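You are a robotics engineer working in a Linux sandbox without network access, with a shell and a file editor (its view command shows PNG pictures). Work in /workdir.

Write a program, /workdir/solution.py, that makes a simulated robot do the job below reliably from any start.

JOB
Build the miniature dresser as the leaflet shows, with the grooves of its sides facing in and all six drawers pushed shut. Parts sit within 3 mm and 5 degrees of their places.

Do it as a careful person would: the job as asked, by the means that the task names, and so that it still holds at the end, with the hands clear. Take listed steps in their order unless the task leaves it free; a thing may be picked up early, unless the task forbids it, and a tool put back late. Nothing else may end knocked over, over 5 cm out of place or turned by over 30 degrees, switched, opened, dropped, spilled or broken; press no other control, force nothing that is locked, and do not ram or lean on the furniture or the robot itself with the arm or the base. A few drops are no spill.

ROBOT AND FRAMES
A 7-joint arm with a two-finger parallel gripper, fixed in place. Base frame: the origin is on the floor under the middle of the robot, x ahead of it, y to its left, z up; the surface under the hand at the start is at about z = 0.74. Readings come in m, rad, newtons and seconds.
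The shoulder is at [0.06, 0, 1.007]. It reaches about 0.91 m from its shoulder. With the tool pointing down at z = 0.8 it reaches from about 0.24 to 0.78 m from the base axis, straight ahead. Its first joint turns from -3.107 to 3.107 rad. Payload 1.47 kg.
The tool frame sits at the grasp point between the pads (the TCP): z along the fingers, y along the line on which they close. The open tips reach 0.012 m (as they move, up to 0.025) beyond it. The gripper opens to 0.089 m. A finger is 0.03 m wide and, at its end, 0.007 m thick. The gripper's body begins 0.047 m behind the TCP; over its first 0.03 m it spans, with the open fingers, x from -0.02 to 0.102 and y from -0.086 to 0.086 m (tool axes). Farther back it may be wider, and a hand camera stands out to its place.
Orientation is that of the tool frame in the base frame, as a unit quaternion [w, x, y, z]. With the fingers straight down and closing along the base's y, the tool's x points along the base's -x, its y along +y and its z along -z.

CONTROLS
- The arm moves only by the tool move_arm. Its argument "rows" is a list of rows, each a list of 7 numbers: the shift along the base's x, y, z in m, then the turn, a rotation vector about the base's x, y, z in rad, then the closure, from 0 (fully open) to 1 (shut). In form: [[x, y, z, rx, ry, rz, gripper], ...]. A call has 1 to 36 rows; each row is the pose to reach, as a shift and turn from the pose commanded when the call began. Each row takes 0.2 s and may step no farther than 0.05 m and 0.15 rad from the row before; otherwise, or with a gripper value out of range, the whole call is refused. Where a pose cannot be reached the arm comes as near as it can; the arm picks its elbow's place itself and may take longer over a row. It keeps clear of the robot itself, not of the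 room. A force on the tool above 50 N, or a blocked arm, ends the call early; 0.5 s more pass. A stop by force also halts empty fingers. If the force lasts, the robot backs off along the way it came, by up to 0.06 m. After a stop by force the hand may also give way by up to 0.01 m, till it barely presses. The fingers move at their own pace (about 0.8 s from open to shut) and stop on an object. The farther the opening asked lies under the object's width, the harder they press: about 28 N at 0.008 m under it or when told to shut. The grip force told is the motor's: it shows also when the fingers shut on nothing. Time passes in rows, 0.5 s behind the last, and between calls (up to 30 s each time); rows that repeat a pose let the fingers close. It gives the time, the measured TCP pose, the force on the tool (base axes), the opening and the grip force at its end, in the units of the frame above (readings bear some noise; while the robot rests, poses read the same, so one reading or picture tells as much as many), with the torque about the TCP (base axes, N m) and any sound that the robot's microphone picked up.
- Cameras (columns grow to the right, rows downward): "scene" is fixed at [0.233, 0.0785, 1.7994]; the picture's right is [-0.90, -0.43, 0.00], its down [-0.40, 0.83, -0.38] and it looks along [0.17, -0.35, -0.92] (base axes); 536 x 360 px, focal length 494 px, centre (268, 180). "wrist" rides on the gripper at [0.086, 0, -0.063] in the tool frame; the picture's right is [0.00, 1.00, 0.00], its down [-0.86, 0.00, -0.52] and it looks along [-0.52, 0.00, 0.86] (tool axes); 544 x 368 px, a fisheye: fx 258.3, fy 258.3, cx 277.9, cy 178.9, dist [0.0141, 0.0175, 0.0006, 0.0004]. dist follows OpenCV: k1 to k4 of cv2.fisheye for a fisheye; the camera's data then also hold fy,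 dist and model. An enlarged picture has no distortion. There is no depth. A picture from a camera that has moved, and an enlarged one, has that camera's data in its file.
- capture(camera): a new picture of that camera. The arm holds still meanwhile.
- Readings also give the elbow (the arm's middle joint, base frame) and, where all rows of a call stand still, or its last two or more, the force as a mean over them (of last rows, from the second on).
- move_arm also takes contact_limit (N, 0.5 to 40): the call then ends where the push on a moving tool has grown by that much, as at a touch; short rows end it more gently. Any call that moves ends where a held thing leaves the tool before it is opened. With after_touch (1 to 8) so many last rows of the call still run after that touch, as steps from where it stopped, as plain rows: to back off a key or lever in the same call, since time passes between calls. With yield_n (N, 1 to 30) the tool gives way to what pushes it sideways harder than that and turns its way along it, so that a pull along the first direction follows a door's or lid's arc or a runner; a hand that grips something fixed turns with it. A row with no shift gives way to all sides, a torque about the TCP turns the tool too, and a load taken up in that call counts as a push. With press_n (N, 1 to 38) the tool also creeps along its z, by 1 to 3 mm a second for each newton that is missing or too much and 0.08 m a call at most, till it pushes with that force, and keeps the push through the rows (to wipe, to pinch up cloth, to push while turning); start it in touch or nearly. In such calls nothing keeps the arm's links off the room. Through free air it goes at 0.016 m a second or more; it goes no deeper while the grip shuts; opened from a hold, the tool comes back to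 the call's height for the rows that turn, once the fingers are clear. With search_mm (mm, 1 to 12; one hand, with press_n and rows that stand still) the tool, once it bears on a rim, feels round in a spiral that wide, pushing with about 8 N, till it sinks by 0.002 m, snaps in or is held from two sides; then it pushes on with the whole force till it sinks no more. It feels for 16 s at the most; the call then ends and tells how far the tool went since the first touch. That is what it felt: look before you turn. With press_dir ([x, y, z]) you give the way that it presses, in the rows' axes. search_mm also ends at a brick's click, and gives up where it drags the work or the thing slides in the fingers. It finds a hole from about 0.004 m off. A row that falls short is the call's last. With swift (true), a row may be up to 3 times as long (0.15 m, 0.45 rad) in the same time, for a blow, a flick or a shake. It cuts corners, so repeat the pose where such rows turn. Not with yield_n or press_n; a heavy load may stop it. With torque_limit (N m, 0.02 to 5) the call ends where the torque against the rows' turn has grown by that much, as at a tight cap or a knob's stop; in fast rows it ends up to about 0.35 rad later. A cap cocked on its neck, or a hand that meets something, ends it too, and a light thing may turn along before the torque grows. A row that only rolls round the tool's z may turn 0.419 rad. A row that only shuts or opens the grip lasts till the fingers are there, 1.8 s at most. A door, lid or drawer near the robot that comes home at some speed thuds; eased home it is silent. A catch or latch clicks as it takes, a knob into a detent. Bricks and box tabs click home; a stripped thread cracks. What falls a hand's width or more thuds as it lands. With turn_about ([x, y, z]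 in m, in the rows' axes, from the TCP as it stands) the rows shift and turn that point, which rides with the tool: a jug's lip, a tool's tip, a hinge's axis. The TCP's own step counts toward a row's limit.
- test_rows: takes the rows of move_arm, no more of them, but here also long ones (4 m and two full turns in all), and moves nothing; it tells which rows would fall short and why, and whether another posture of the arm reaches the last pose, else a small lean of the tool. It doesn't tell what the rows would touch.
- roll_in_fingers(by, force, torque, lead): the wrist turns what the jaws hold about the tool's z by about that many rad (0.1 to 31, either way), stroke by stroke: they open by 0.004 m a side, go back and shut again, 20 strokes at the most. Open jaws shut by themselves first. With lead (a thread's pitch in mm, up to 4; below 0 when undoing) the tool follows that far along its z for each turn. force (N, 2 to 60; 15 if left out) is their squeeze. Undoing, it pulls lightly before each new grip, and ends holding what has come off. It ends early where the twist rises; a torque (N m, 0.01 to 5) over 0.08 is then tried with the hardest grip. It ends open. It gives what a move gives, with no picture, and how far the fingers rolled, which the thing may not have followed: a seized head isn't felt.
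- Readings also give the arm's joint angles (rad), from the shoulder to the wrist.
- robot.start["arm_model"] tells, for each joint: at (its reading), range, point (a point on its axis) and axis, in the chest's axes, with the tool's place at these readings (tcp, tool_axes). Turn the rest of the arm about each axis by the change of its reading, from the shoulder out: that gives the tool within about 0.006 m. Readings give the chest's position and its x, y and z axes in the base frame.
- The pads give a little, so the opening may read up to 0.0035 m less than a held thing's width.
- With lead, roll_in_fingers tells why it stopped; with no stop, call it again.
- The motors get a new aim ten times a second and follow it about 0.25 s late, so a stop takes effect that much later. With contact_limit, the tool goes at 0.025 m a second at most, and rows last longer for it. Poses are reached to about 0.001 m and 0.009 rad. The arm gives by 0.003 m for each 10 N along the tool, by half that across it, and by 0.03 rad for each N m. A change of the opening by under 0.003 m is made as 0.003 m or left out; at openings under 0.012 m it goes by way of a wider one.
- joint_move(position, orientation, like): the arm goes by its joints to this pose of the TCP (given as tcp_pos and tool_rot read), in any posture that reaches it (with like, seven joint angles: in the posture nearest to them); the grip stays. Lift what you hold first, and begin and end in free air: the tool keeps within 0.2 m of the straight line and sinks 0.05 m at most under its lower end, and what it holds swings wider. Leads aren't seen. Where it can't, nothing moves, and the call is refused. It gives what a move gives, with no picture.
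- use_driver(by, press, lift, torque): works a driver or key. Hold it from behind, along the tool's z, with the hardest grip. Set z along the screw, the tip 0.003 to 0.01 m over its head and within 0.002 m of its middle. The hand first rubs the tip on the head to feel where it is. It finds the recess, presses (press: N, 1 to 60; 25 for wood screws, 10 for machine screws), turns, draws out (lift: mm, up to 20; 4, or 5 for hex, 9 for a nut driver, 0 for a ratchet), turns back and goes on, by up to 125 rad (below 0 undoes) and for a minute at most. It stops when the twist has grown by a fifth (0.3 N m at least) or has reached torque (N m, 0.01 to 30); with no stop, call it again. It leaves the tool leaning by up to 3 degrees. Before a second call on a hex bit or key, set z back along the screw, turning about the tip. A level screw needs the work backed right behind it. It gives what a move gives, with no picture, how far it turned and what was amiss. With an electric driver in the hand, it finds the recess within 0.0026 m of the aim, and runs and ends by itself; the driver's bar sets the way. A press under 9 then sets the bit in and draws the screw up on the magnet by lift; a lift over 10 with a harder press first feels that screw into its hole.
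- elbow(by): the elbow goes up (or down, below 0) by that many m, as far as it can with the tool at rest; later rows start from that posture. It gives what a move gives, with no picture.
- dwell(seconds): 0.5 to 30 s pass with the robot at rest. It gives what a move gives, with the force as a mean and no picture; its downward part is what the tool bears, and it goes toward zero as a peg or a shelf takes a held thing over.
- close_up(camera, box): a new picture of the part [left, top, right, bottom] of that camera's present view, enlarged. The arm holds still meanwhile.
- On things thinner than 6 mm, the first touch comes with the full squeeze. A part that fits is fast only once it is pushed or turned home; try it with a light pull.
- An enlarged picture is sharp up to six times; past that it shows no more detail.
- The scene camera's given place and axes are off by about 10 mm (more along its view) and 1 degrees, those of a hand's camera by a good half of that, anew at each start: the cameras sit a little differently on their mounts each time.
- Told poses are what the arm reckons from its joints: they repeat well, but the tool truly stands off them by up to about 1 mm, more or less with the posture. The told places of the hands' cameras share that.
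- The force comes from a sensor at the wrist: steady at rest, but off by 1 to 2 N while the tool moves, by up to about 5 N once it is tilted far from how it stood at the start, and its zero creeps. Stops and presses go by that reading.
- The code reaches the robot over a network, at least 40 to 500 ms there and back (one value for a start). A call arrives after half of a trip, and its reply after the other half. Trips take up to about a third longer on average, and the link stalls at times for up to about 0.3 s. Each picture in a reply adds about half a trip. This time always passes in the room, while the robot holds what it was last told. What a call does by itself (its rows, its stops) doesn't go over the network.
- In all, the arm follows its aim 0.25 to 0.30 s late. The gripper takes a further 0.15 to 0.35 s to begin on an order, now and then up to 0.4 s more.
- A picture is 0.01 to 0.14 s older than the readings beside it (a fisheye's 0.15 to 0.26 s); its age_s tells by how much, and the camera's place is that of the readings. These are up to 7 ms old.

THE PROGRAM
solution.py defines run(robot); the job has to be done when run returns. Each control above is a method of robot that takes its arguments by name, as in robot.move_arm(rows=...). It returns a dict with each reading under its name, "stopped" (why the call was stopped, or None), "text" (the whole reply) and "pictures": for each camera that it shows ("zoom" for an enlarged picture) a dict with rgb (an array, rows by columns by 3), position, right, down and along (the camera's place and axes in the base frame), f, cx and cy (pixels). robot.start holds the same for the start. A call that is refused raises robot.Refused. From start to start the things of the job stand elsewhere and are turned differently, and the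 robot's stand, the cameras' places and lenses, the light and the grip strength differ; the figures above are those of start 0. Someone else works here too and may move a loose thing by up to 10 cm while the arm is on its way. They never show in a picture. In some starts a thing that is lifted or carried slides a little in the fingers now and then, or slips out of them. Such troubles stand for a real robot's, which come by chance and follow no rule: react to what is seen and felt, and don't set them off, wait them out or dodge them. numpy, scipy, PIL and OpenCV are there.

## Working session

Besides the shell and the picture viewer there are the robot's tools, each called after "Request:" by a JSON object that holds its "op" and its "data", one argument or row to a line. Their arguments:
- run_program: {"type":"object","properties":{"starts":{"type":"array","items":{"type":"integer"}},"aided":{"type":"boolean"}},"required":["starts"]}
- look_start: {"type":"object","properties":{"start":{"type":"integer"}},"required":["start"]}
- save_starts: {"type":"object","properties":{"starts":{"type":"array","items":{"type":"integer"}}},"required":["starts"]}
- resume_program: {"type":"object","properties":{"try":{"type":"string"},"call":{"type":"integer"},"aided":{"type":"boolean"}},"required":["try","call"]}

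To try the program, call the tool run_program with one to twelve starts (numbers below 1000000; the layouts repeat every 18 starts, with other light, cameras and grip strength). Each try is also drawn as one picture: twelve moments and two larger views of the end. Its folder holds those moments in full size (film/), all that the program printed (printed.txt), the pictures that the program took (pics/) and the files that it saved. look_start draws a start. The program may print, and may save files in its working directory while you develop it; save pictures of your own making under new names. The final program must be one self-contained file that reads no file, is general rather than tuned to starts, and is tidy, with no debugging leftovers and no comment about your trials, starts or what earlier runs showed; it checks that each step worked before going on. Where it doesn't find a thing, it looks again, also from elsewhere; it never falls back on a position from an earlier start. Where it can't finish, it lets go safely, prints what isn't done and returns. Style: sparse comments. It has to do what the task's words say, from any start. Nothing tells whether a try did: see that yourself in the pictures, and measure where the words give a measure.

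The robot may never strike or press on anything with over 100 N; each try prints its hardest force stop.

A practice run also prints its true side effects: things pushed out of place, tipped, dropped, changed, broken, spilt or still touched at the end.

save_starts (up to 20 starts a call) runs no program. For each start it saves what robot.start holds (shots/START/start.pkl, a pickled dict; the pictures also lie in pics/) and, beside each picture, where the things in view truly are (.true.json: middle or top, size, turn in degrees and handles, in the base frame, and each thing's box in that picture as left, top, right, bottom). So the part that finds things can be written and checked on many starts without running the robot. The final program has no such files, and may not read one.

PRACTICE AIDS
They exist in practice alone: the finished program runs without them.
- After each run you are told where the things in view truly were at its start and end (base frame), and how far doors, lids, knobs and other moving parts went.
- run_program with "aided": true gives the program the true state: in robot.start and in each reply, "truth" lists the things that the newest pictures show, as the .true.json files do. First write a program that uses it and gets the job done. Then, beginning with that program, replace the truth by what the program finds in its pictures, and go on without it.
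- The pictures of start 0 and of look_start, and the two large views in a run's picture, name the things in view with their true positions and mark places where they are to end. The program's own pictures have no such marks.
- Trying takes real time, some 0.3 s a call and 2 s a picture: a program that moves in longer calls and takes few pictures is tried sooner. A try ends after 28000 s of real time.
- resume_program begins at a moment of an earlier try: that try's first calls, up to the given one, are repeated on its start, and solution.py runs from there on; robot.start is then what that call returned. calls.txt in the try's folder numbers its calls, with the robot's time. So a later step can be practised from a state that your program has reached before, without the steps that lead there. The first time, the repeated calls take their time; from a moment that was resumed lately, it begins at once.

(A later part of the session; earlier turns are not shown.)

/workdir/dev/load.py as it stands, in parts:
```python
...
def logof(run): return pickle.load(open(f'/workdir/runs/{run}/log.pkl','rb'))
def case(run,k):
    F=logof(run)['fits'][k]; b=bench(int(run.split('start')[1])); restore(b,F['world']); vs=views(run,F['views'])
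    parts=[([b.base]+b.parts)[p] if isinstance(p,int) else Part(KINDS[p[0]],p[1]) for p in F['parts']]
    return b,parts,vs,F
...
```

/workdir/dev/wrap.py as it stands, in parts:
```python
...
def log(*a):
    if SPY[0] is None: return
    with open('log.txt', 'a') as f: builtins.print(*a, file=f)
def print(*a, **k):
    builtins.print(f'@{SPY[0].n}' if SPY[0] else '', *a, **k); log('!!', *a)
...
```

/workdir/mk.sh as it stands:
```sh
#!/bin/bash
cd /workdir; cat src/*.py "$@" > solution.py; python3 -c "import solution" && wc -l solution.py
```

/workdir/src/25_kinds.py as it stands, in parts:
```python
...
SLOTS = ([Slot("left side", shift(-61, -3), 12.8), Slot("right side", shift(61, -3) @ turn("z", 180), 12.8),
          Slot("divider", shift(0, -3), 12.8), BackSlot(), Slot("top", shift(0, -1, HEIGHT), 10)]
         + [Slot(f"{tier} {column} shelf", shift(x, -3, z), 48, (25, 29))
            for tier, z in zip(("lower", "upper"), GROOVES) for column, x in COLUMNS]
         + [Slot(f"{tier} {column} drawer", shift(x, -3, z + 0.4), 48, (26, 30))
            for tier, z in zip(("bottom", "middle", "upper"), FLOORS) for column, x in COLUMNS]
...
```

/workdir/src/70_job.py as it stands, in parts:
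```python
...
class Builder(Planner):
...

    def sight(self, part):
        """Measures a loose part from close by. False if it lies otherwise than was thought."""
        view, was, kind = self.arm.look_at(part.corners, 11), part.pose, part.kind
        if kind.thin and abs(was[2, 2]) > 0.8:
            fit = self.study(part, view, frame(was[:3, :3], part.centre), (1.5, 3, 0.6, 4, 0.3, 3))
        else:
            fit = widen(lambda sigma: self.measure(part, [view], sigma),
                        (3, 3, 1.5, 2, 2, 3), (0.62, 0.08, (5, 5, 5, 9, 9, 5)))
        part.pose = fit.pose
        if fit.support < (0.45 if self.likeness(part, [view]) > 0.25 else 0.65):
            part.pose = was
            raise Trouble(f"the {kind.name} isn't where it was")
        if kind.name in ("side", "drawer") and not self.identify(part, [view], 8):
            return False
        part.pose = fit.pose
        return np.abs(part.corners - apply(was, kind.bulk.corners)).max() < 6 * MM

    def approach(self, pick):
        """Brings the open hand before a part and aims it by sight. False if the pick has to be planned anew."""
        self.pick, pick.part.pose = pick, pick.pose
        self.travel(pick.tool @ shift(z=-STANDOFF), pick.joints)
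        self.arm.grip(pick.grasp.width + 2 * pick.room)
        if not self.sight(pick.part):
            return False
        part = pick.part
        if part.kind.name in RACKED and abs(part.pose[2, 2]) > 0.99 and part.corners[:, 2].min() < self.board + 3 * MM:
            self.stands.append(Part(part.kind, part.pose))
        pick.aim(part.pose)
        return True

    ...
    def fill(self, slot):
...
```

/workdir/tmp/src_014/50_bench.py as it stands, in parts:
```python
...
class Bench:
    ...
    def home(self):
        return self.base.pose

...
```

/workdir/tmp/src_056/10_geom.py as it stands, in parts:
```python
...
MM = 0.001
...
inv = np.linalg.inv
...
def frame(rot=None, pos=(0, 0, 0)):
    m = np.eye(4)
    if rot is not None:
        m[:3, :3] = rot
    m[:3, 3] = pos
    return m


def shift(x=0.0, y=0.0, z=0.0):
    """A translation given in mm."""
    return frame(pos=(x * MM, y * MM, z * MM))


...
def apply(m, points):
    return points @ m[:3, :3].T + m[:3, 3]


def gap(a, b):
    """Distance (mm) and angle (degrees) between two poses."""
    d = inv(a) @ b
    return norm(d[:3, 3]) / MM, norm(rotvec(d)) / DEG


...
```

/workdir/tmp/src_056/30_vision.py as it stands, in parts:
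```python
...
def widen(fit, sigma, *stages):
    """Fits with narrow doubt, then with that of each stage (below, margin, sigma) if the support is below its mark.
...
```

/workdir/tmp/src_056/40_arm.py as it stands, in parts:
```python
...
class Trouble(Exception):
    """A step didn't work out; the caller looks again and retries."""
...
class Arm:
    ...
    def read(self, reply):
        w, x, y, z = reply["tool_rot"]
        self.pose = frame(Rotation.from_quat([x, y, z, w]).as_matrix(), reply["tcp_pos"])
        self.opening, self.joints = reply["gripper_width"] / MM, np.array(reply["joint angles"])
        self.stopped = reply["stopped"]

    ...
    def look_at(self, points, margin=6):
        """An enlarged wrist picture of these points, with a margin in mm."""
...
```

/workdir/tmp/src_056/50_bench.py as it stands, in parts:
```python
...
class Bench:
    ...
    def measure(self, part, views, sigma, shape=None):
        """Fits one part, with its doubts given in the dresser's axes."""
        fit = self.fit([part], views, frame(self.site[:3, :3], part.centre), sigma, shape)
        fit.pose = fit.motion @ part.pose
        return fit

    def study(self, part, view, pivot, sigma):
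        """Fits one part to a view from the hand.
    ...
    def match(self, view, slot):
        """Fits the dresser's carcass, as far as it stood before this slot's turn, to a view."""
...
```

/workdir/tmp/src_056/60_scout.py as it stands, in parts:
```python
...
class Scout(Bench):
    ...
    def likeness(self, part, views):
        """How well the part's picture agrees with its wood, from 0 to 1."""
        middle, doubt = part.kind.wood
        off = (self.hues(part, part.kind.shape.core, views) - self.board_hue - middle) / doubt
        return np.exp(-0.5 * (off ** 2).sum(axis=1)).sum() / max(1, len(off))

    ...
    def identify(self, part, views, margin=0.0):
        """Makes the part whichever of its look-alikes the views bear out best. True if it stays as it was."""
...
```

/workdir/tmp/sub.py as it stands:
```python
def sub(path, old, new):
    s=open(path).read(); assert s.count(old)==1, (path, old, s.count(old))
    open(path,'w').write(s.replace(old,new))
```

```bash
cd /workdir && awk '/^== rail/{f=1} f' runs/057_start122/log.txt | grep "take\|gauge\|!!\|FOUND\|rail: d\|pushed\|EXAM\|judge rail" | cut -c1-150 | tail -28; python3 - <<'E'
import cv2,numpy as np,re
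L=open('runs/057_start122/log.txt').read()
ks=[int(k) for k in re.findall(r'fit (\d+) @\d+ rail: d', L)]
print(ks)
ims=[cv2.imread(f'runs/057_start122/fit_{k:03d}_0.jpg') for k in (283,287,301,ks[3],ks[3]+4,ks[-1])]
ims=[cv2.resize(i,(540,540)) for i in ims]
ims=[(255*(i/255)**0.7).astype(np.uint8) for i in ims]
cv2.imwrite('tmp/m.png',np.vstack([np.hstack(ims[:3]),np.hstack(ims[3:])]))
E
```

```text
  gauge True 8.3 8.7
!! back out rail 4
  gauge True 11.8 12.3
  gauge True 10.3 10.8
  gauge True 8.1 8.1
!! back out rail 4
!! back out rail 18
!! rail: it doesn't go in
    judge rail[-331. -141.   -5.][-1. -0.  0.] 0.64 views 3 like 0.71
  FOUND 16 rail[-331. -141.   -5.][-1. -0.  0.]
  take rail[-331. -141.   -5.][-1. -0.  0.] cost 0.81 room 9 g [ 0.  0. 30.] [ 0.  0. -1.] [1.55 0.6  0.   1.55 0.01 1.   2.34]
  fit 378 @720 rail: d=[-0.02 -0.25 -0.  ][-1.31 -0.01  0.03] sup=0.73 bal=0.57 ev=45 n=171
  fit 379 @720 rail: d=[-0.21  0.    0.15][-0.   -0.03 -0.  ] sup=0.75 bal=0.63 ev=46 n=173
  gauge True 23.5 23.6
  gauge True 10.0 10.7
  gauge True 0.7 1.3
  pushed in: out 0.99 stop 0
  fit 392 @743 rail: d=[-0.01  0.06  0.14][-0.13  0.03 -0.03] sup=0.94 bal=0.67 ev=48 n=132
  EXAMINED rail out 0.1 True site [3.75 2.86] -0.0
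  EXAMINED bottom left drawer out 1.2 True site [3.95 2.54] 0.1
  EXAMINED bottom right drawer out 0.4 True site [3.92 2.31] 0.0
  EXAMINED middle left drawer out 0.9 True site [3.9  2.87] 0.2
  EXAMINED middle right drawer out -0.1 True site [4.09 2.8 ] -0.1
  EXAMINED upper left drawer out 0.7 True site [3.99 2.84] 0.0
  EXAMINED upper right drawer out 1.0 True site [3.93 2.64] 0.0
!! drift [3.93 2.64] 0.0
!! The dresser is built and its drawers are shut.
!! t 1220.5
[282, 283, 378, 379, 392]
```

View /workdir/tmp/m.png

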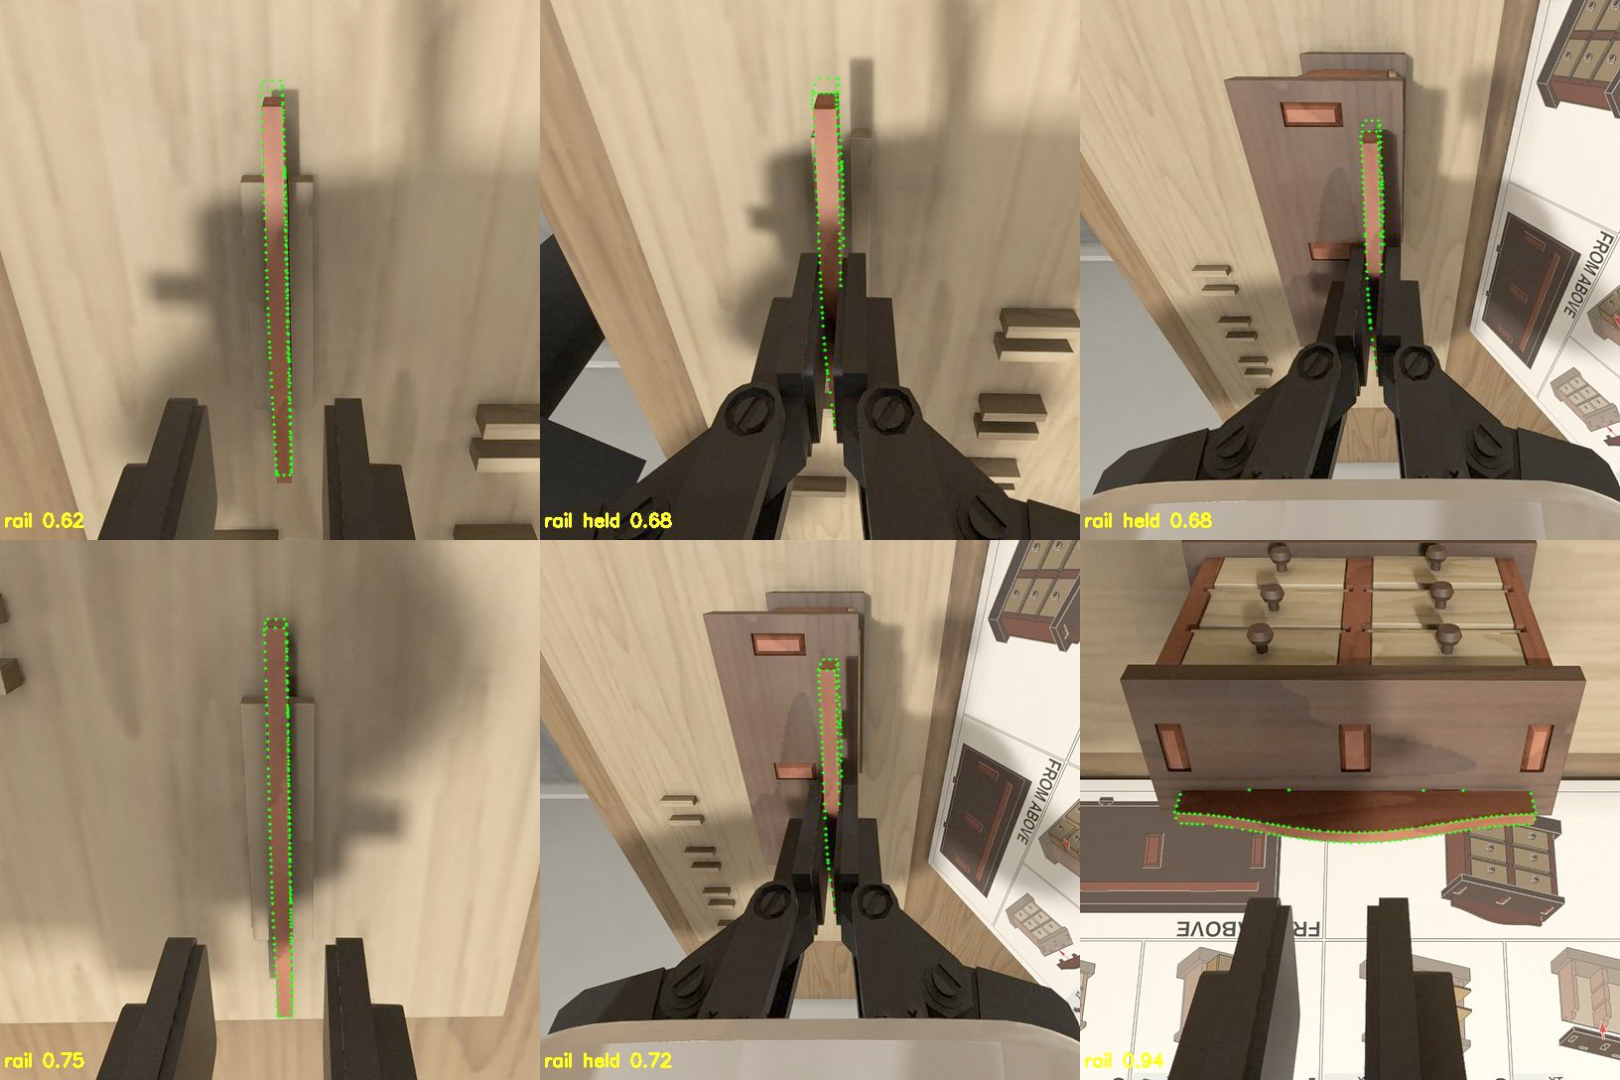

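```bash
cd /workdir && awk '/^== lower left shelf/{f=1} f' runs/057_start122/log.txt | grep -v "route\|planned" | cut -c1-210 | head -16;  grep "judge shelf\[ 3[789]" runs/057_start122/log.txt | head; grep -n "EXAMINED" runs/057_start122/log.txt | head -8 | cut -c1-100
```

```text
== lower left shelf mark 227 t=394
  take shelf[ 391. -156.   -8.][180.   0.  -0.] cost 0.70 room 9 g [  0. -27.  16.] [ 0.    0.17 -0.98] [ 0.25  0.51 -0.01  1.72 -0.1   1.07 -0.49]
  [228] move_arm rows=14 lim=None t=398.7 p=[592.7 112.9 835.6] F=[0.2 0.3 0.5] w=66.0 q=[ 0.54  0.54 -0.36  1.71  0.1   1.08 -0.61] 
   OFF [ 0.01  1.27 -0.34] 0.2273338654681994
  [229] joint_move rows=0 lim=None t=399.9 p=[592.7 112.1 836.6] F=[-0.4  0.   0.4] w=66.0 q=[ 0.24  0.51 -0.    1.71 -0.1   1.08 -0.48] 
  [230] move_arm rows=1 lim=None t=401.1 p=[592.7 112.1 836.5] F=[-0.4 -0.1  0.4] w=75.1 q=[ 0.25  0.51 -0.01  1.71 -0.1   1.08 -0.49] 
  fit 97 @232 shelf: d=[0.95 0.54 0.14][ 0.28 -0.12 -0.02] sup=0.56 bal=0.34 ev=37 n=348
  fit 98 @232 shelf: d=[0.71 1.96 1.46][ 0.87 -0.24  0.09] sup=0.57 bal=0.34 ev=38 n=348
  [233] move_arm rows=11 lim=6.0 t=405.7 p=[586.  104.4 777.3] F=[-0.1  0.1  0.8] w=75.1 q=[ 0.23  0.58 -0.01  1.79 -0.11  0.93 -0.49] 
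  [234] move_arm rows=1 lim=None t=407.1 p=[584.5 109.9 781.9] F=[-6.1  4.5 11.5] w=50.4 q=[ 0.23  0.57  0.    1.79 -0.1   0.94 -0.49] 
  [235] move_arm rows=1 lim=None t=409.3 p=[585.  108.5 783.2] F=[-0.1 -0.3  0.3] w=75.1 q=[ 0.23  0.57  0.    1.78 -0.09  0.95 -0.49] 
   OFF [ 0.5 -1.4  1.3] 0.4276018342585419
  [236] move_arm rows=7 lim=None t=411.3 p=[594.5 106.3 831.6] F=[-0.4 -0.3  0.6] w=75.1 q=[ 0.24  0.51 -0.01  1.73 -0.11  1.05 -0.48] 
  [237] move_arm rows=1 lim=None t=412.1 p=[592.1 111.5 835.2] F=[-0.3 -0.5  0.3] w=75.1 q=[ 0.24  0.51 -0.    1.72 -0.11  1.07 -0.48] 
!! lower left shelf: the fingers didn't get hold of the shelf
  [238] move_arm rows=11 lim=None t=415.1 p=[545.  154.6 960.4] F=[-0.3  0.3  0.6] w=75.1 q=[ 0.15 -0.11  0.1   2.35  0.6   0.49 -1.  ] 
    judge shelf[ 391. -155.  -10.][-1. -0.  0.] 0.43 views 2 like 0.70
    judge shelf[ 391. -156.   -8.][180.   0.  -0.] 0.48 views 3 like 0.67
    judge shelf[ 382. -153.   -9.][  -0.    0. -176.] 0.62 views 3 like 0.73
    judge shelf[ 382. -153.   -9.][  -1.    1. -176.] 0.62 views 3 like 0.73
208:  EXAMINED left side out -0.4 True site [ 0.12 -0.17] 0.0
246:  EXAMINED right side out -0.1 True site [0.08 0.53] 0.2
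295:  EXAMINED divider out -0.3 True site [0.18 0.68] 0.1
352:  EXAMINED back out -1.1 True site [0.25 1.11] 0.1
390:  EXAMINED top out -0.1 True site [0.22 1.05] 0.1
482:  EXAMINED lower left shelf out 0.6 True site [4.4  1.84] -0.1
535:  EXAMINED lower right shelf out 0.8 True site [4.46 2.52] 0.1
586:  EXAMINED upper left shelf out 0.2 True site [4.39 1.74] -0.0
```

```bash
cd /workdir && cat tmp/v3.py; cp runs/057_start122/fit_097_0.jpg tmp/a.jpg; python3 -m tmp.v3 057_start122 0; python3 - <<'E'
import cv2,numpy as np
a=cv2.imread('tmp/a.jpg'); m=cv2.imread('tmp/m.png'); print(a.shape,m.shape)
cv2.imwrite('tmp/a.png',a)
E
grep -n "shelf\[ 3" runs/057_start122/log.txt | cut -c1-120 | head; python3 - <<'E'
import re,glob,numpy as np
v=[]
for d in glob.glob('runs/057_*')+glob.glob('runs/035_*')+glob.glob('runs/032_*'):
    L=open(d+'/log.txt').read().splitlines()
    for i,l in enumerate(L):
        if l.startswith('  take '):
            name=l.split()[1].split('[')[0]
            fits=[]
            for m in L[i+1:i+16]:
                r=re.match(r'  fit \d+ @\d+ (\w+): .*sup=(\S+) bal=(\S+)',m)
                if r: fits.append((float(r[2]),float(r[3])))
                if 'lim=6' in m or '!!' in m: break
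            if fits: v.append((name,*(fits[-1] if name in ('back','rail') else max(fits)),d[5:],'!!' in m))
for n in ('side','divider','back','top','shelf','drawer','rail'):
    w=sorted((x for x in v if x[0]==n and not x[4]),key=lambda x:x[2]); print(n,len(w),[(x[1],x[2],x[3][-3:]) for x in w[:7]], 'median',np.median([x[1:3] for x in w],axis=0))
E
```

```text
import sys
from dev.load import *
run=sys.argv[1]; R=logof(run)['reviews'][int(sys.argv[2])]
vs=views(run,R['views'])[:6]
sheet([cv2.resize((255*(v.rgb[...,::-1]/255)**0.7).astype(np.uint8),(520,520)) for v in vs],3,scale=0.85)
print(len(logof(run)['reviews']))
 3
(544, 544, 3) (884, 1326, 3)
76:    judge shelf[ 391. -155.  -10.][-1. -0.  0.] 0.43 views 2 like 0.70
85:    judge shelf[ 353. -156.   -8.][ 0.  1. -1.] 0.42 views 4 like 0.68
168:    identify shelf[ 391. -156.   -9.][179.   0.  -0.] same=True
169:    judge shelf[ 391. -156.   -8.][180.   0.  -0.] 0.48 views 3 like 0.67
170:  FOUND 16 drawer[273.  42.  -7.][ -0.   0. -80.] drawer[319. -45.  -7.][  -0.   -0. -135.] drawer[178.  30.  -8.][ 
392:  take shelf[ 391. -156.   -8.][180.   0.  -0.] cost 0.70 room 9 g [  0. -27.  16.] [ 0.    0.17 -0.98] [ 0.25  0.51
421:    judge shelf[ 382. -153.   -9.][  -0.    0. -176.] 0.62 views 3 like 0.73
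422:    identify shelf[ 382. -153.   -9.][  -1.    0. -176.] same=True
423:    judge shelf[ 382. -153.   -9.][  -1.    1. -176.] 0.62 views 3 like 0.73
424:  FOUND 16 drawer[277.  43.  -7.][ -1.   1. -79.] drawer[323. -44.  -7.][  -1.    0. -135.] drawer[182.  32.  -8.][ 
side 58 [(0.67, 0.63, 't98'), (0.68, 0.64, '125'), (0.69, 0.65, '118'), (0.68, 0.65, 't90'), (0.67, 0.66, '126'), (0.67, 0.66, '103'), (0.69, 0.66, 't99')] median [0.7 0.7]
divider 29 [(0.69, 0.71, '118'), (0.7, 0.72, '126'), (0.72, 0.73, '123'), (0.72, 0.73, '125'), (0.71, 0.73, '103'), (0.72, 0.73, '104'), (0.71, 0.73, '106')] median [0.73 0.75]
back 31 [(0.58, 0.41, '120'), (0.5, 0.41, '103'), (0.58, 0.42, '101'), (0.64, 0.44, '123'), (0.62, 0.46, '107'), (0.54, 0.49, '118'), (0.66, 0.49, '105')] median [0.66 0.56]
top 29 [(0.76, 0.61, '126'), (0.75, 0.62, '118'), (0.77, 0.62, 't98'), (0.74, 0.62, 't97'), (0.75, 0.63, '106'), (0.76, 0.64, '123'), (0.76, 0.64, '120')] median [0.79 0.66]
shelf 106 [(0.57, 0.34, '122'), (0.77, 0.55, '106'), (0.74, 0.57, '104'), (0.84, 0.6, '103'), (0.83, 0.62, '125'), (0.86, 0.62, '107'), (0.83, 0.64, '118')] median [0.87 0.71]
drawer 212 [(0.52, 0.42, '121'), (0.62, 0.47, '105'), (0.74, 0.48, '120'), (0.63, 0.49, '123'), (0.79, 0.51, 't98'), (0.65, 0.52, '105'), (0.6, 0.52, '105')] median [0.69 0.65]
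rail 27 [(0.62, 0.34, '122'), (0.62, 0.56, '126'), (0.68, 0.61, '120'), (0.69, 0.63, '118'), (0.75, 0.63, '122'), (0.8, 0.65, '106'), (0.84, 0.66, '124')] median [0.85 0.69]
```

View /workdir/tmp/a.png

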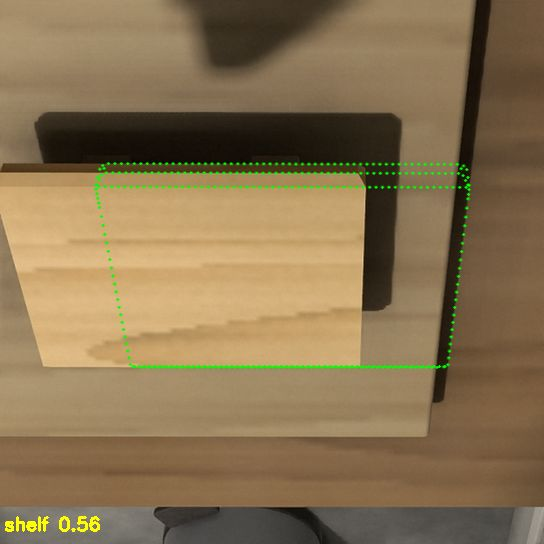

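```bash
cd /workdir && python3 - <<'E'
import sys; sys.path.insert(0,'tmp')
from sub import sub
sub('src/70_job.py', '''            fit = self.study(part, view, frame(was[:3, :3], part.centre), (1.5, 3, 0.6, 4, 0.3, 3))
        else:
            fit = widen(lambda sigma: self.measure(part, [view], sigma),
                        (3, 3, 1.5, 2, 2, 3), (0.62, 0.08, (5, 5, 5, 9, 9, 5)))
''', '''            near, far = (self.study(part, view, frame(was[:3, :3], part.centre), (along, 3, 0.6, 4, 0.3, 3))
                         for along in (1.5, 5))
            fit = far if far.balance > near.balance + 0.1 else near
        else:
            fit = widen(lambda sigma: self.measure(part, [view], sigma), (3, 3, 1.5, 2, 2, 3),
                        (0.62, 0.08, (5, 5, 5, 9, 9, 5)), (0.62, 0.1, (12, 12, 1.5, 2, 2, 5)))
''')
E
./mk.sh dev/wrap.py; cat > tmp/t.py <<'E'
from dev.load import *
import re
for d in sorted(glob.glob('runs/057_*')+glob.glob('runs/035_*')):
    run=d[5:]; L=open(d+'/log.txt').read().splitlines()
    for i,l in enumerate(L):
        if l.startswith('  take '):
            name=l.split()[1].split('[')[0]
            r=next((r for m in L[i+1:i+16] if (r:=re.match(r'  fit (\d+) @\d+ (\w+): .*sup=(\S+) bal=(\S+)',m))),None)
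            if not r or not (name in ('back','rail') or float(r[3])<0.62): continue
            b,parts,vs,F=case(run,int(r[1])); part=parts[0]; view=vs[0]; was=part.pose
            if name in ('back','rail'):
                if abs(was[2,2])<0.8: continue
                fs=[b.study(part, view, frame(was[:3, :3], part.centre), (along, 3, 0.6, 4, 0.3, 3)) for along in (1.5,5)]
                if abs(fs[0].d[0]-fs[1].d[0])>0.5*MM: print(run,name,[(round(f.d[0]/MM,1),round(f.support,2),round(f.balance,2)) for f in fs])
            else:
                fs=[b.measure(part,[view],s) for s in ((3,3,1.5,2,2,3),(5,5,5,9,9,5),(12,12,1.5,2,2,5))]
                print(run,name,r[1],[(np.round(f.d[:2]/MM).tolist(),round(f.support,2),round(f.balance,2)) for f in fs])
    logof.cache_clear()
E
time python3 -m tmp.t | sed 's/np.float64//g'
```

```text
2268 solution.py
 035_start100 drawer 251 [([1.0, -0.0], 0.6, 0.56), ([1.0, -0.0], 0.6, 0.56), ([1.0, -0.0], 0.6, 0.56)]
 035_start100 drawer 274 [([1.0, 0.0], 0.6, 0.58), ([1.0, 0.0], 0.6, 0.58), ([1.0, 0.0], 0.6, 0.58)]
 035_start101 drawer 214 [([-2.0, -4.0], 0.07, 0.05), ([2.0, 8.0], 0.15, 0.12), ([2.0, 19.0], 0.14, 0.16)]
 035_start101 drawer 260 [([-1.0, -0.0], 0.59, 0.53), ([-0.0, 1.0], 0.6, 0.58), ([-0.0, 0.0], 0.6, 0.58)]
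 035_start102 drawer 180 [([1.0, -1.0], 0.03, 0.03), ([2.0, -4.0], 0.16, 0.08), ([9.0, -15.0], 0.09, 0.05)]
 035_start102 drawer 263 [([0.0, 0.0], 0.58, 0.55), ([0.0, 0.0], 0.58, 0.55), ([0.0, 0.0], 0.58, 0.55)]
 035_start105 drawer 246 [([0.0, 0.0], 0.6, 0.52), ([0.0, 0.0], 0.6, 0.52), ([0.0, 0.0], 0.6, 0.52)]
 035_start106 drawer 168 [([-0.0, 1.0], 0.61, 0.53), ([-0.0, 1.0], 0.61, 0.54), ([-0.0, 1.0], 0.61, 0.53)]
 057_start118 drawer 228 [([1.0, -4.0], 0.48, 0.39), ([0.0, -2.0], 0.46, 0.49), ([1.0, -2.0], 0.45, 0.4)]
 057_start118 drawer 236 [([-0.0, -2.0], 0.48, 0.44), ([-0.0, -2.0], 0.48, 0.45), ([-0.0, -2.0], 0.47, 0.43)]
 057_start119 back [((0.6), 0.73, 0.6), ((0.1), 0.73, 0.58)]
 057_start119 drawer 223 [([-0.0, 4.0], 0.04, 0.02), ([1.0, 3.0], 0.06, 0.03), ([-7.0, 12.0], 0.06, 0.03)]
 057_start120 drawer 188 [([0.0, 0.0], 0.6, 0.56), ([0.0, 0.0], 0.6, 0.57), ([0.0, 0.0], 0.6, 0.57)]
 057_start120 drawer 268 [([1.0, 1.0], 0.58, 0.55), ([1.0, 1.0], 0.58, 0.55), ([1.0, 1.0], 0.58, 0.55)]
 057_start121 drawer 235 [([0.0, 3.0], 0.42, 0.27), ([1.0, 4.0], 0.42, 0.25), ([0.0, 4.0], 0.44, 0.27)]
 057_start121 drawer 243 [([0.0, 2.0], 0.44, 0.38), ([2.0, 6.0], 0.44, 0.24), ([0.0, 2.0], 0.45, 0.39)]
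 057_start121 drawer 251 [([-0.0, 5.0], 0.52, 0.42), ([1.0, 5.0], 0.51, 0.42), ([1.0, 5.0], 0.51, 0.42)]
 057_start122 shelf 97 [([1.0, 1.0], 0.56, 0.34), ([1.0, 2.0], 0.57, 0.34), ([1.0, 1.0], 0.56, 0.34)]
 057_start122 drawer 264 [([0.0, -1.0], 0.61, 0.61), ([0.0, -1.0], 0.61, 0.61), ([0.0, -1.0], 0.62, 0.57)]
 057_start123 drawer 183 [([0.0, 0.0], 0.61, 0.55), ([0.0, -0.0], 0.62, 0.54), ([0.0, -0.0], 0.62, 0.54)]
 057_start123 drawer 270 [([1.0, -2.0], 0.03, 0.02), ([-4.0, -3.0], 0.08, 0.03), ([1.0, -14.0], 0.06, 0.03)]
 057_start124 drawer 159 [([1.0, -1.0], 0.59, 0.57), ([1.0, -1.0], 0.6, 0.57), ([1.0, -1.0], 0.59, 0.57)]
 057_start124 drawer 218 [([-2.0, -2.0], 0.21, 0.09), ([-2.0, -2.0], 0.13, 0.06), ([-10.0, -9.0], 0.18, 0.12)]
 057_start125 drawer 279 [([-1.0, -0.0], 0.6, 0.56), ([-1.0, -0.0], 0.6, 0.56), ([-1.0, -0.0], 0.6, 0.56)]
real	0m32.327s
user	1m2.556s
sys	0m0.454s
```

```bash
cd /workdir && python3 - <<'E'
import cv2,numpy as np,re
ims=[cv2.imread(f'runs/057_start{r}/fit_{k:03d}_0.jpg') for r,k in ((118,228),(118,236),(121,235),(121,243),(121,251),(124,218))]
ims=[cv2.resize(i,(500,500)) for i in ims]
ims=[(255*(i/255)**0.7).astype(np.uint8) for i in ims]
cv2.imwrite('tmp/m.png',np.vstack([np.hstack(ims[:3]),np.hstack(ims[3:])]))
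E
grep -h "take drawer\|!! " runs/057_start118/log.txt runs/057_start121/log.txt | cut -c1-100
```

```text
!! back out divider 4
  take drawer[265. -15.  -7.][ -0.   0. 118.] cost 0.83 room 9 g [  0. -24.  30.] [ 0.    0.26 -0.97
  take drawer[388.   8.  -7.][   0.   -0. -120.] cost 1.40 room 3.5 g [  0. -24.  30.] [ 0.    0.26 
  take drawer[  56. -220.   -7.][  0.  -0. -20.] cost 1.28 room 9 g [  0. -24.  30.] [ 0.    0.26 -0
  take drawer[177. -82.  -7.][  -0.   -5. -172.] cost 1.84 room 9 g [  0. -24.  30.] [ 0.    0.26 -0
!! middle right drawer: the drawer isn't where it was
  take drawer[178. -82.  -7.][   0.   -3. -172.] cost 1.89 room 9 g [  0. -23.  29.] [ 0.    0.14 -0
  take drawer[178. -82.  -7.][0. 0. 8.] cost 1.50 room 9 g [  0. -24.  30.] [ 0.    0.26 -0.97] [ 0.
!! make room upper left drawer
  take drawer[393.  98.   1.][ -4.  33. 171.] cost 1.50 room 9 g [ 0.  4. 32.] [ 0.   -0.34 -0.94] [
!! make room upper left drawer
  take drawer[397. 101.  -8.][ -1.  28. 173.] cost 0.84 room 9 g [ 0.  4. 32.] [ 0.   -0.34 -0.94] [
  take drawer[210. -54.  -7.][   0.   -0. -180.] cost 0.80 room 9 g [  0. -24.  30.] [ 0.    0.26 -0
!! make room upper right drawer
  take drawer[130.  34.  -7.][  0.   0. -32.] cost 1.48 room 9 g [ 0.  4. 32.] [-0.   -0.34 -0.94] [
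  take drawer[167. -46.  -6.][  0.  -0. -30.] cost 1.59 room 9 g [  0. -24.  30.] [ 0.    0.26 -0.97
!! drift [-0.16  8.02] 1.1
!! The dresser is built and its drawers are shut.
!! t 1161.8
  take drawer[397. -92.  -7.][  0.  -0. 165.] cost 1.16 room 9 g [  0. -24.  30.] [ 0.    0.26 -0.97
  take drawer[141.  39.  -7.][ -0.   0. 101.] cost 2.13 room 9 g [  0. -24.  30.] [ 0.    0.26 -0.97
  take drawer[249. -55.  -7.][ 0. -0. -0.] cost 1.93 room 9 g [  0. -24.  30.] [ 0.    0.26 -0.97] [
  take drawer[400.  43.  -8.][ 0. -0. 48.] cost 2.37 room 9 g [  0. -24.  30.] [ 0.    0.26 -0.97] [
  take drawer[236.  12.  -7.][ 1. -0. -7.] cost 1.99 room 9 g [  0. -24.  30.] [ 0.    0.26 -0.97] [
!! upper left drawer: the drawer isn't where it was
  take drawer[237.  12.  -7.][ 1.  0. -7.] cost 2.24 room 9 g [  0. -23.  29.] [ 0.    0.14 -0.99] [
!! upper left drawer: the drawer isn't where it was
  take drawer[237.  12.  -7.][ 1.  0. -7.] cost 2.99 room 9 g [  0. -26.  31.] [ 0.    0.42 -0.91] [
  take drawer[236.  13.  -7.][ -0.   0. 172.] cost 2.41 room 9 g [  0. -23.  29.] [ 0.    0.14 -0.99
  take drawer[  57. -197.   -7.][ -0.  -1. -92.] cost 2.44 room 9 g [  0. -24.  30.] [ 0.    0.26 -0
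!! back out rail 4
!! back out rail 4
!! back out rail 4
!! drift [-0.18  6.74] 1.6
!! The dresser is built and its drawers are shut.
!! t 1322.6
```

View /workdir/tmp/m.png

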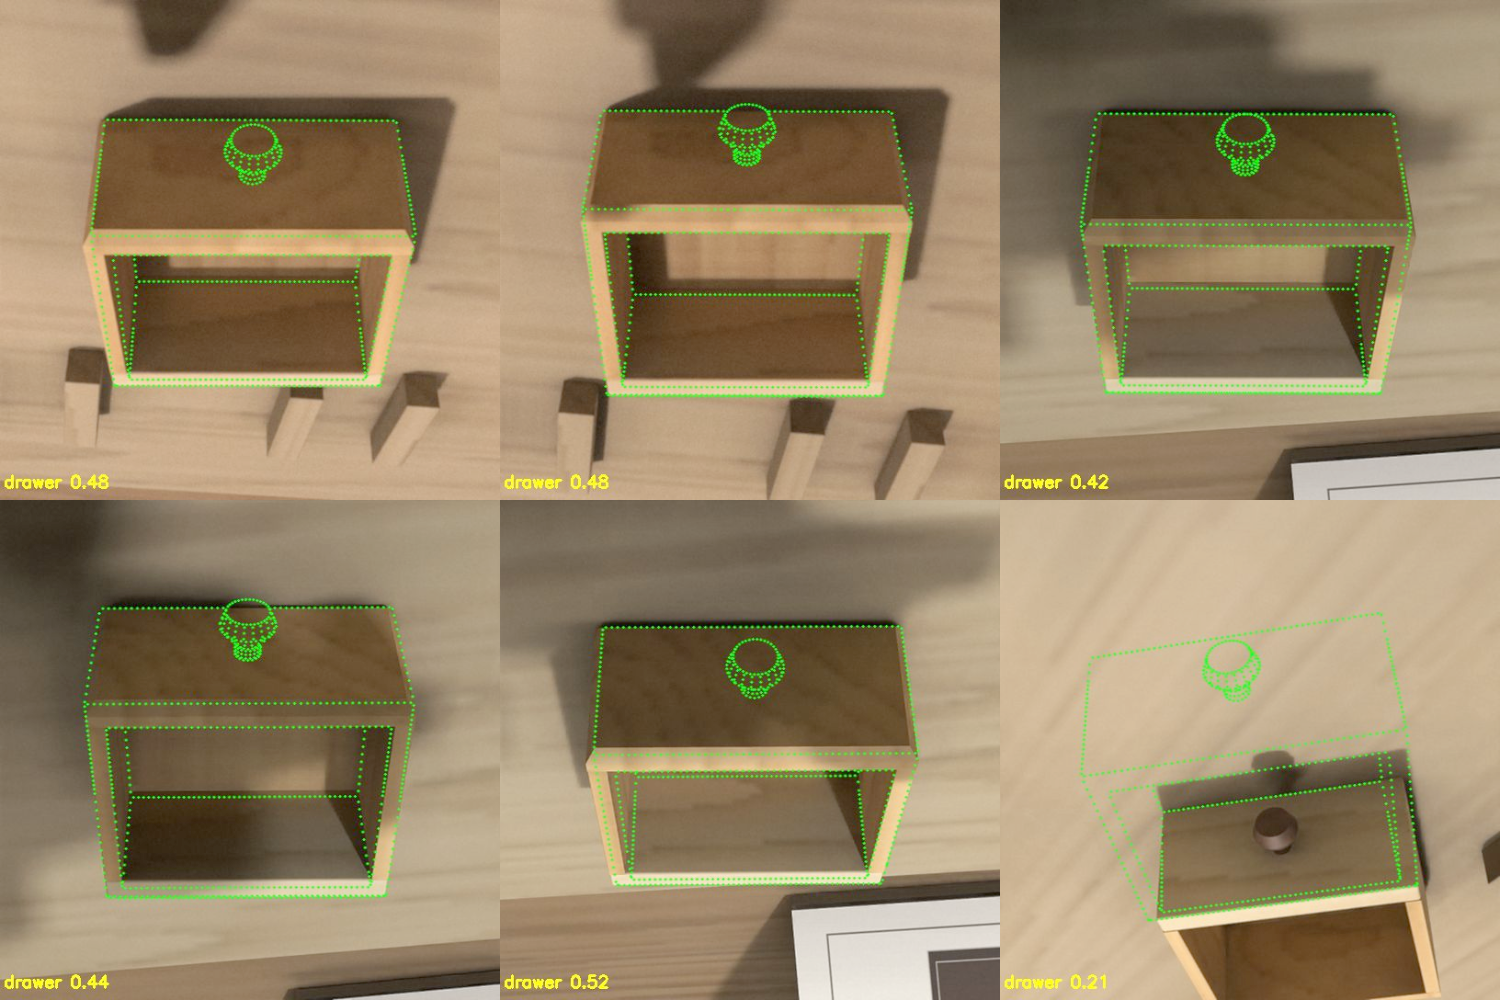

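```bash
cd /workdir && python3 - <<'E'
import sys,re; sys.path.insert(0,'tmp')
from sub import sub
s=open('src/70_job.py').read()
a=s.index('    def sight(self, part):'); b=s.index('    def approach(self, pick):')
s=s[:a]+'''    def refit(self, part, view, guess):
        part.pose = guess
        if part.kind.thin and abs(guess[2, 2]) > 0.8:
            return self.study(part, view, frame(guess[:3, :3], part.centre), (1.5, 3, 0.6, 4, 0.3, 3))
        return widen(lambda sigma: self.measure(part, [view], sigma), (3, 3, 1.5, 2, 2, 3), (0.62, 0.08, (5, 5, 5, 9, 9, 5)))

    def sight(self, part):
        """Measures a loose part from close by. False if it lies otherwise than was thought."""
        view, was, kind = self.arm.look_at(part.corners, 11), part.pose, part.kind
        fit = self.refit(part, view, was)
        if fit.balance < 0.45:
            # Its edges may be matched in one direction only, with the part some way off along them.
            ways = [(x, 0) for x in (-8, -4, 4, 8)] if kind.thin else [(-14, 0), (14, 0), (0, -14), (0, 14)]
            other = max((self.refit(part, view, was @ shift(*way)) for way in ways), key=lambda f: f.balance)
            fit = other if other.balance > max(0.45, fit.balance + 0.1) else fit
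        part.pose = fit.pose
        if kind.name in ("side", "drawer") and fit.support > 0.35 and not self.identify(part, [view], 8):
            return False
        part.pose = fit.pose
        if fit.support < (0.45 if self.likeness(part, [view]) > 0.25 else 0.65):
            part.pose = was
            raise Trouble(f"the {kind.name} isn't where it was")
        return np.abs(part.corners - apply(was, kind.bulk.corners)).max() < 6 * MM

'''+s[b:]
open('src/70_job.py','w').write(s)
E
./mk.sh dev/wrap.py; cat > tmp/t.py <<'E'
from dev.load import *
import re
for d in sorted(glob.glob('runs/057_*')+glob.glob('runs/035_*')):
    run=d[5:]; L=open(d+'/log.txt').read().splitlines()
    for i,l in enumerate(L):
        if l.startswith('  take '):
            name=l.split()[1].split('[')[0]
            r=next((r for m in L[i+1:i+16] if (r:=re.match(r'  fit (\d+) @\d+ (\w+): .*sup=(\S+) bal=(\S+)',m))),None)
            if not r or not (float(r[4])<0.47): continue
            b,parts,vs,F=case(run,int(r[1])); part=parts[0]; view=vs[0]; was=part.pose; c=part.centre
            b.arm.look_at=lambda *a: view
            f=b.refit(part,view,was); part.pose=was
            if f.balance>0.47: continue
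            try: res=b.sight(part)
            except Trouble as t: res=t
            print(run,name,r[1],round(f.support,2),round(f.balance,2),res,np.round((part.centre-c)@b.home[:3,:3]/MM,1),round(gap(was,part.pose)[1]))
    logof.cache_clear()
E
time python3 -m tmp.t | sed 's/np.float64//g'
```

```text
2273 solution.py
 035_start101 back 56 0.59 0.45 True [ 0.6 -0.6 -0.3] 2
 035_start101 drawer 214 0.15 0.12 the drawer isn't where it was [0. 0. 0.] 0
 035_start102 drawer 180 0.16 0.08 the drawer isn't where it was [0. 0. 0.] 0
 057_start118 drawer 228 0.48 0.39 False [0.2 0.2 0.1] 180
 057_start118 drawer 236 0.48 0.44 False [-0.3  0.  -0.2] 180
 057_start119 drawer 223 0.04 0.02 the drawer isn't where it was [0. 0. 0.] 0
 057_start120 back 54 0.58 0.41 True [-0.2 -0.1  0.2] 2
 057_start121 drawer 235 0.42 0.27 False [-0.1  0.6 -0.3] 180
 057_start121 drawer 243 0.44 0.38 False [-0.1 -0.  -0.6] 180
 057_start121 drawer 251 0.52 0.42 False [-0.3  0.3 -0.4] 180
 057_start122 shelf 97 0.56 0.34 False [-14.9   0.3  -0.1] 0
 057_start122 rail 282 0.62 0.34 True [ 4.4 -0.7  0.1] 1
 057_start123 back 54 0.64 0.44 True [-0.7 -0.8  0. ] 1
 057_start123 drawer 270 0.03 0.02 the drawer isn't where it was [0. 0. 0.] 0
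 057_start124 drawer 218 0.21 0.09 the drawer isn't where it was [0. 0. 0.] 0
real	0m48.128s
user	1m33.885s
sys	0m0.728s
```

```bash
cd /workdir && cat > dev/x_backin.py <<'E'

def main(b):
    rng = np.random.default_rng(int(abs(b.home[0, 3] * 1e7)) % 100000)
    for slot in SLOTS[:3]: b.fill(slot)
    bias = float(rng.choice([-2, 2, 0])); print('bias', bias)
    b.tool_for = lambda pose: b.place @ shift(bias) @ pose @ inv(b.hold)
    b.fill(SLOTS[3])
    b.done = set(SLOTS)
E
./mk.sh dev/wrap.py dev/x_backin.py; awk '/^== rail/{f=1} f' runs/057_start121/log.txt | grep "take\|gauge\|!!\|rail\|pushed\|lim=5" | cut -c1-130 | head -48
```

```text
2281 solution.py
== rail mark 620 t=1211
  take rail[-335. -135.   -5.][-0. -0.  0.] cost 0.87 room 9 g [ 0.  0. 30.] [ 0.  0. -1.] [ 0.96  0.17 -0.    2.2  -0.    0.77 -0
  fit 287 @625 rail: d=[-0.    0.16  0.  ][ 0.29  0.   -0.02] sup=0.72 bal=0.31 ev=44 n=168
  fit 288 @625 rail: d=[-0.62  0.   -0.09][-0.    0.05  0.  ] sup=0.79 bal=0.69 ev=50 n=169
  fit 289 @630 rail held: d=[0.02 0.45 0.  ][-0.16 -0.01 -0.67] sup=0.63 bal=0.49 ev=25 n=147
  fit 290 @630 rail held: d=[ 0.18 -0.   -0.29][-0.   -0.12 -0.  ] sup=0.65 bal=0.51 ev=26 n=153
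  fit 291 @630 rail held: d=[0.02 0.45 0.  ][-0.16 -0.01 -0.67] sup=0.63 bal=0.49 ev=25 n=147
  fit 292 @630 rail held: d=[ 0.19 -0.   -0.31][-0.   -0.12 -0.  ] sup=0.65 bal=0.51 ev=26 n=153
  fit 293 @634 rail held: d=[0.  0.2 0. ][-0.59 -0.   -0.37] sup=0.71 bal=0.35 ev=20 n=90
  fit 294 @634 rail held: d=[0.33 0.01 2.27][-0.    0.36  0.  ] sup=0.77 bal=0.54 ev=25 n=100
  gauge True 20.0 21.0
  fit 296 @637 rail held: d=[0.   0.36 0.  ][-0.54 -0.   -0.4 ] sup=0.66 bal=0.35 ev=18 n=102
  fit 297 @637 rail held: d=[0.47 0.01 2.22][-0.    0.49  0.  ] sup=0.69 bal=0.48 ev=22 n=113
  fit 298 @637 rail held: d=[0.   0.36 0.  ][-0.54 -0.   -0.4 ] sup=0.66 bal=0.35 ev=18 n=102
  fit 299 @637 rail held: d=[0.6  0.   1.93][-0.    0.81  0.  ] sup=0.70 bal=0.48 ev=22 n=113
  gauge True 10.1 10.6
  [639] move_arm rows=13 lim=5.0 t=1245.8 p=[493.6  50.2 901. ] F=[0.3 0.  0.8] w=4.8 q=[ 0.21 -0.02 -0.09  2.26 -0.01  0.92 -1.47
  fit 301 @641 rail held: d=[-0.   0.3  0. ][-0.61 -0.   -0.47] sup=0.58 bal=0.24 ev=15 n=111
  fit 302 @641 rail held: d=[0.96 0.   1.15][-0.   -0.15  0.  ] sup=0.69 bal=0.46 ev=21 n=105
  fit 303 @641 rail held: d=[-0.   0.3  0. ][-0.61 -0.   -0.47] sup=0.58 bal=0.24 ev=15 n=111
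  fit 304 @641 rail held: d=[0.49 0.01 3.09][-0.    0.27  0.  ] sup=0.70 bal=0.53 ev=22 n=100
  gauge True 2.5 3.4
!! back out rail 4
  fit 306 @644 rail held: d=[0.   0.16 0.  ][-0.52 -0.   -0.35] sup=0.65 bal=0.28 ev=19 n=109
  fit 307 @644 rail held: d=[0.66 0.01 2.19][-0.    0.46  0.  ] sup=0.76 bal=0.52 ev=24 n=99
  gauge True 10.5 10.9
  [646] move_arm rows=14 lim=5.0 t=1255.1 p=[492.9  49.7 908.9] F=[0.2 0.3 0.3] w=4.8 q=[ 0.21 -0.04 -0.09  2.26 -0.02  0.93 -1.46
  fit 309 @648 rail held: d=[0.   0.15 0.  ][-0.54 -0.   -0.36] sup=0.60 bal=0.27 ev=17 n=111
  fit 310 @648 rail held: d=[0.63 0.01 2.43][-0.    0.56  0.  ] sup=0.71 bal=0.50 ev=22 n=101
  gauge True 9.4 10.0
!! back out rail 4
  fit 312 @651 rail held: d=[-0.    0.13  0.  ][-0.57 -0.   -0.36] sup=0.68 bal=0.27 ev=18 n=91
  fit 313 @651 rail held: d=[0.82 0.01 2.56][-0.    0.42  0.  ] sup=0.73 bal=0.49 ev=23 n=100
  gauge True 11.6 12.6
  [653] move_arm rows=14 lim=5.0 t=1263.8 p=[494.   47.4 908.8] F=[0.5 0.1 0.8] w=4.8 q=[ 0.21 -0.02 -0.09  2.24 -0.01  0.95 -1.48
  fit 315 @655 rail held: d=[0.   0.04 0.  ][-0.57 -0.   -0.37] sup=0.70 bal=0.30 ev=20 n=95
  fit 316 @655 rail held: d=[0.61 0.01 2.25][-0.    0.53  0.  ] sup=0.78 bal=0.52 ev=24 n=95
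  gauge True 9.6 9.8
!! back out rail 4
  fit 318 @658 rail held: d=[0.   0.41 0.  ][-0.55 -0.   -0.34] sup=0.63 bal=0.27 ev=18 n=110
  fit 319 @658 rail held: d=[0.65 0.01 2.33][-0.   0.5  0. ] sup=0.68 bal=0.45 ev=21 n=110
  fit 320 @658 rail held: d=[0.   0.41 0.  ][-0.55 -0.   -0.34] sup=0.63 bal=0.27 ev=18 n=110
  fit 321 @658 rail held: d=[1.03 0.   1.55][-0.    1.15 -0.  ] sup=0.69 bal=0.44 ev=22 n=113
  gauge True 11.5 11.6
  [660] move_arm rows=14 lim=5.0 t=1274.1 p=[492.3  51.3 901. ] F=[ 1.2 -0.2  0.4] w=4.8 q=[ 0.21 -0.02 -0.09  2.27 -0.01  0.91 -1
  fit 323 @662 rail held: d=[0.   0.43 0.  ][-0.44 -0.   -0.46] sup=0.57 bal=0.25 ev=15 n=106
  fit 324 @662 rail held: d=[0.39 0.01 2.73][-0.    0.39  0.  ] sup=0.66 bal=0.49 ev=20 n=97
  fit 325 @662 rail held: d=[0.   0.43 0.  ][-0.44 -0.   -0.46] sup=0.57 bal=0.25 ev=15 n=106
```

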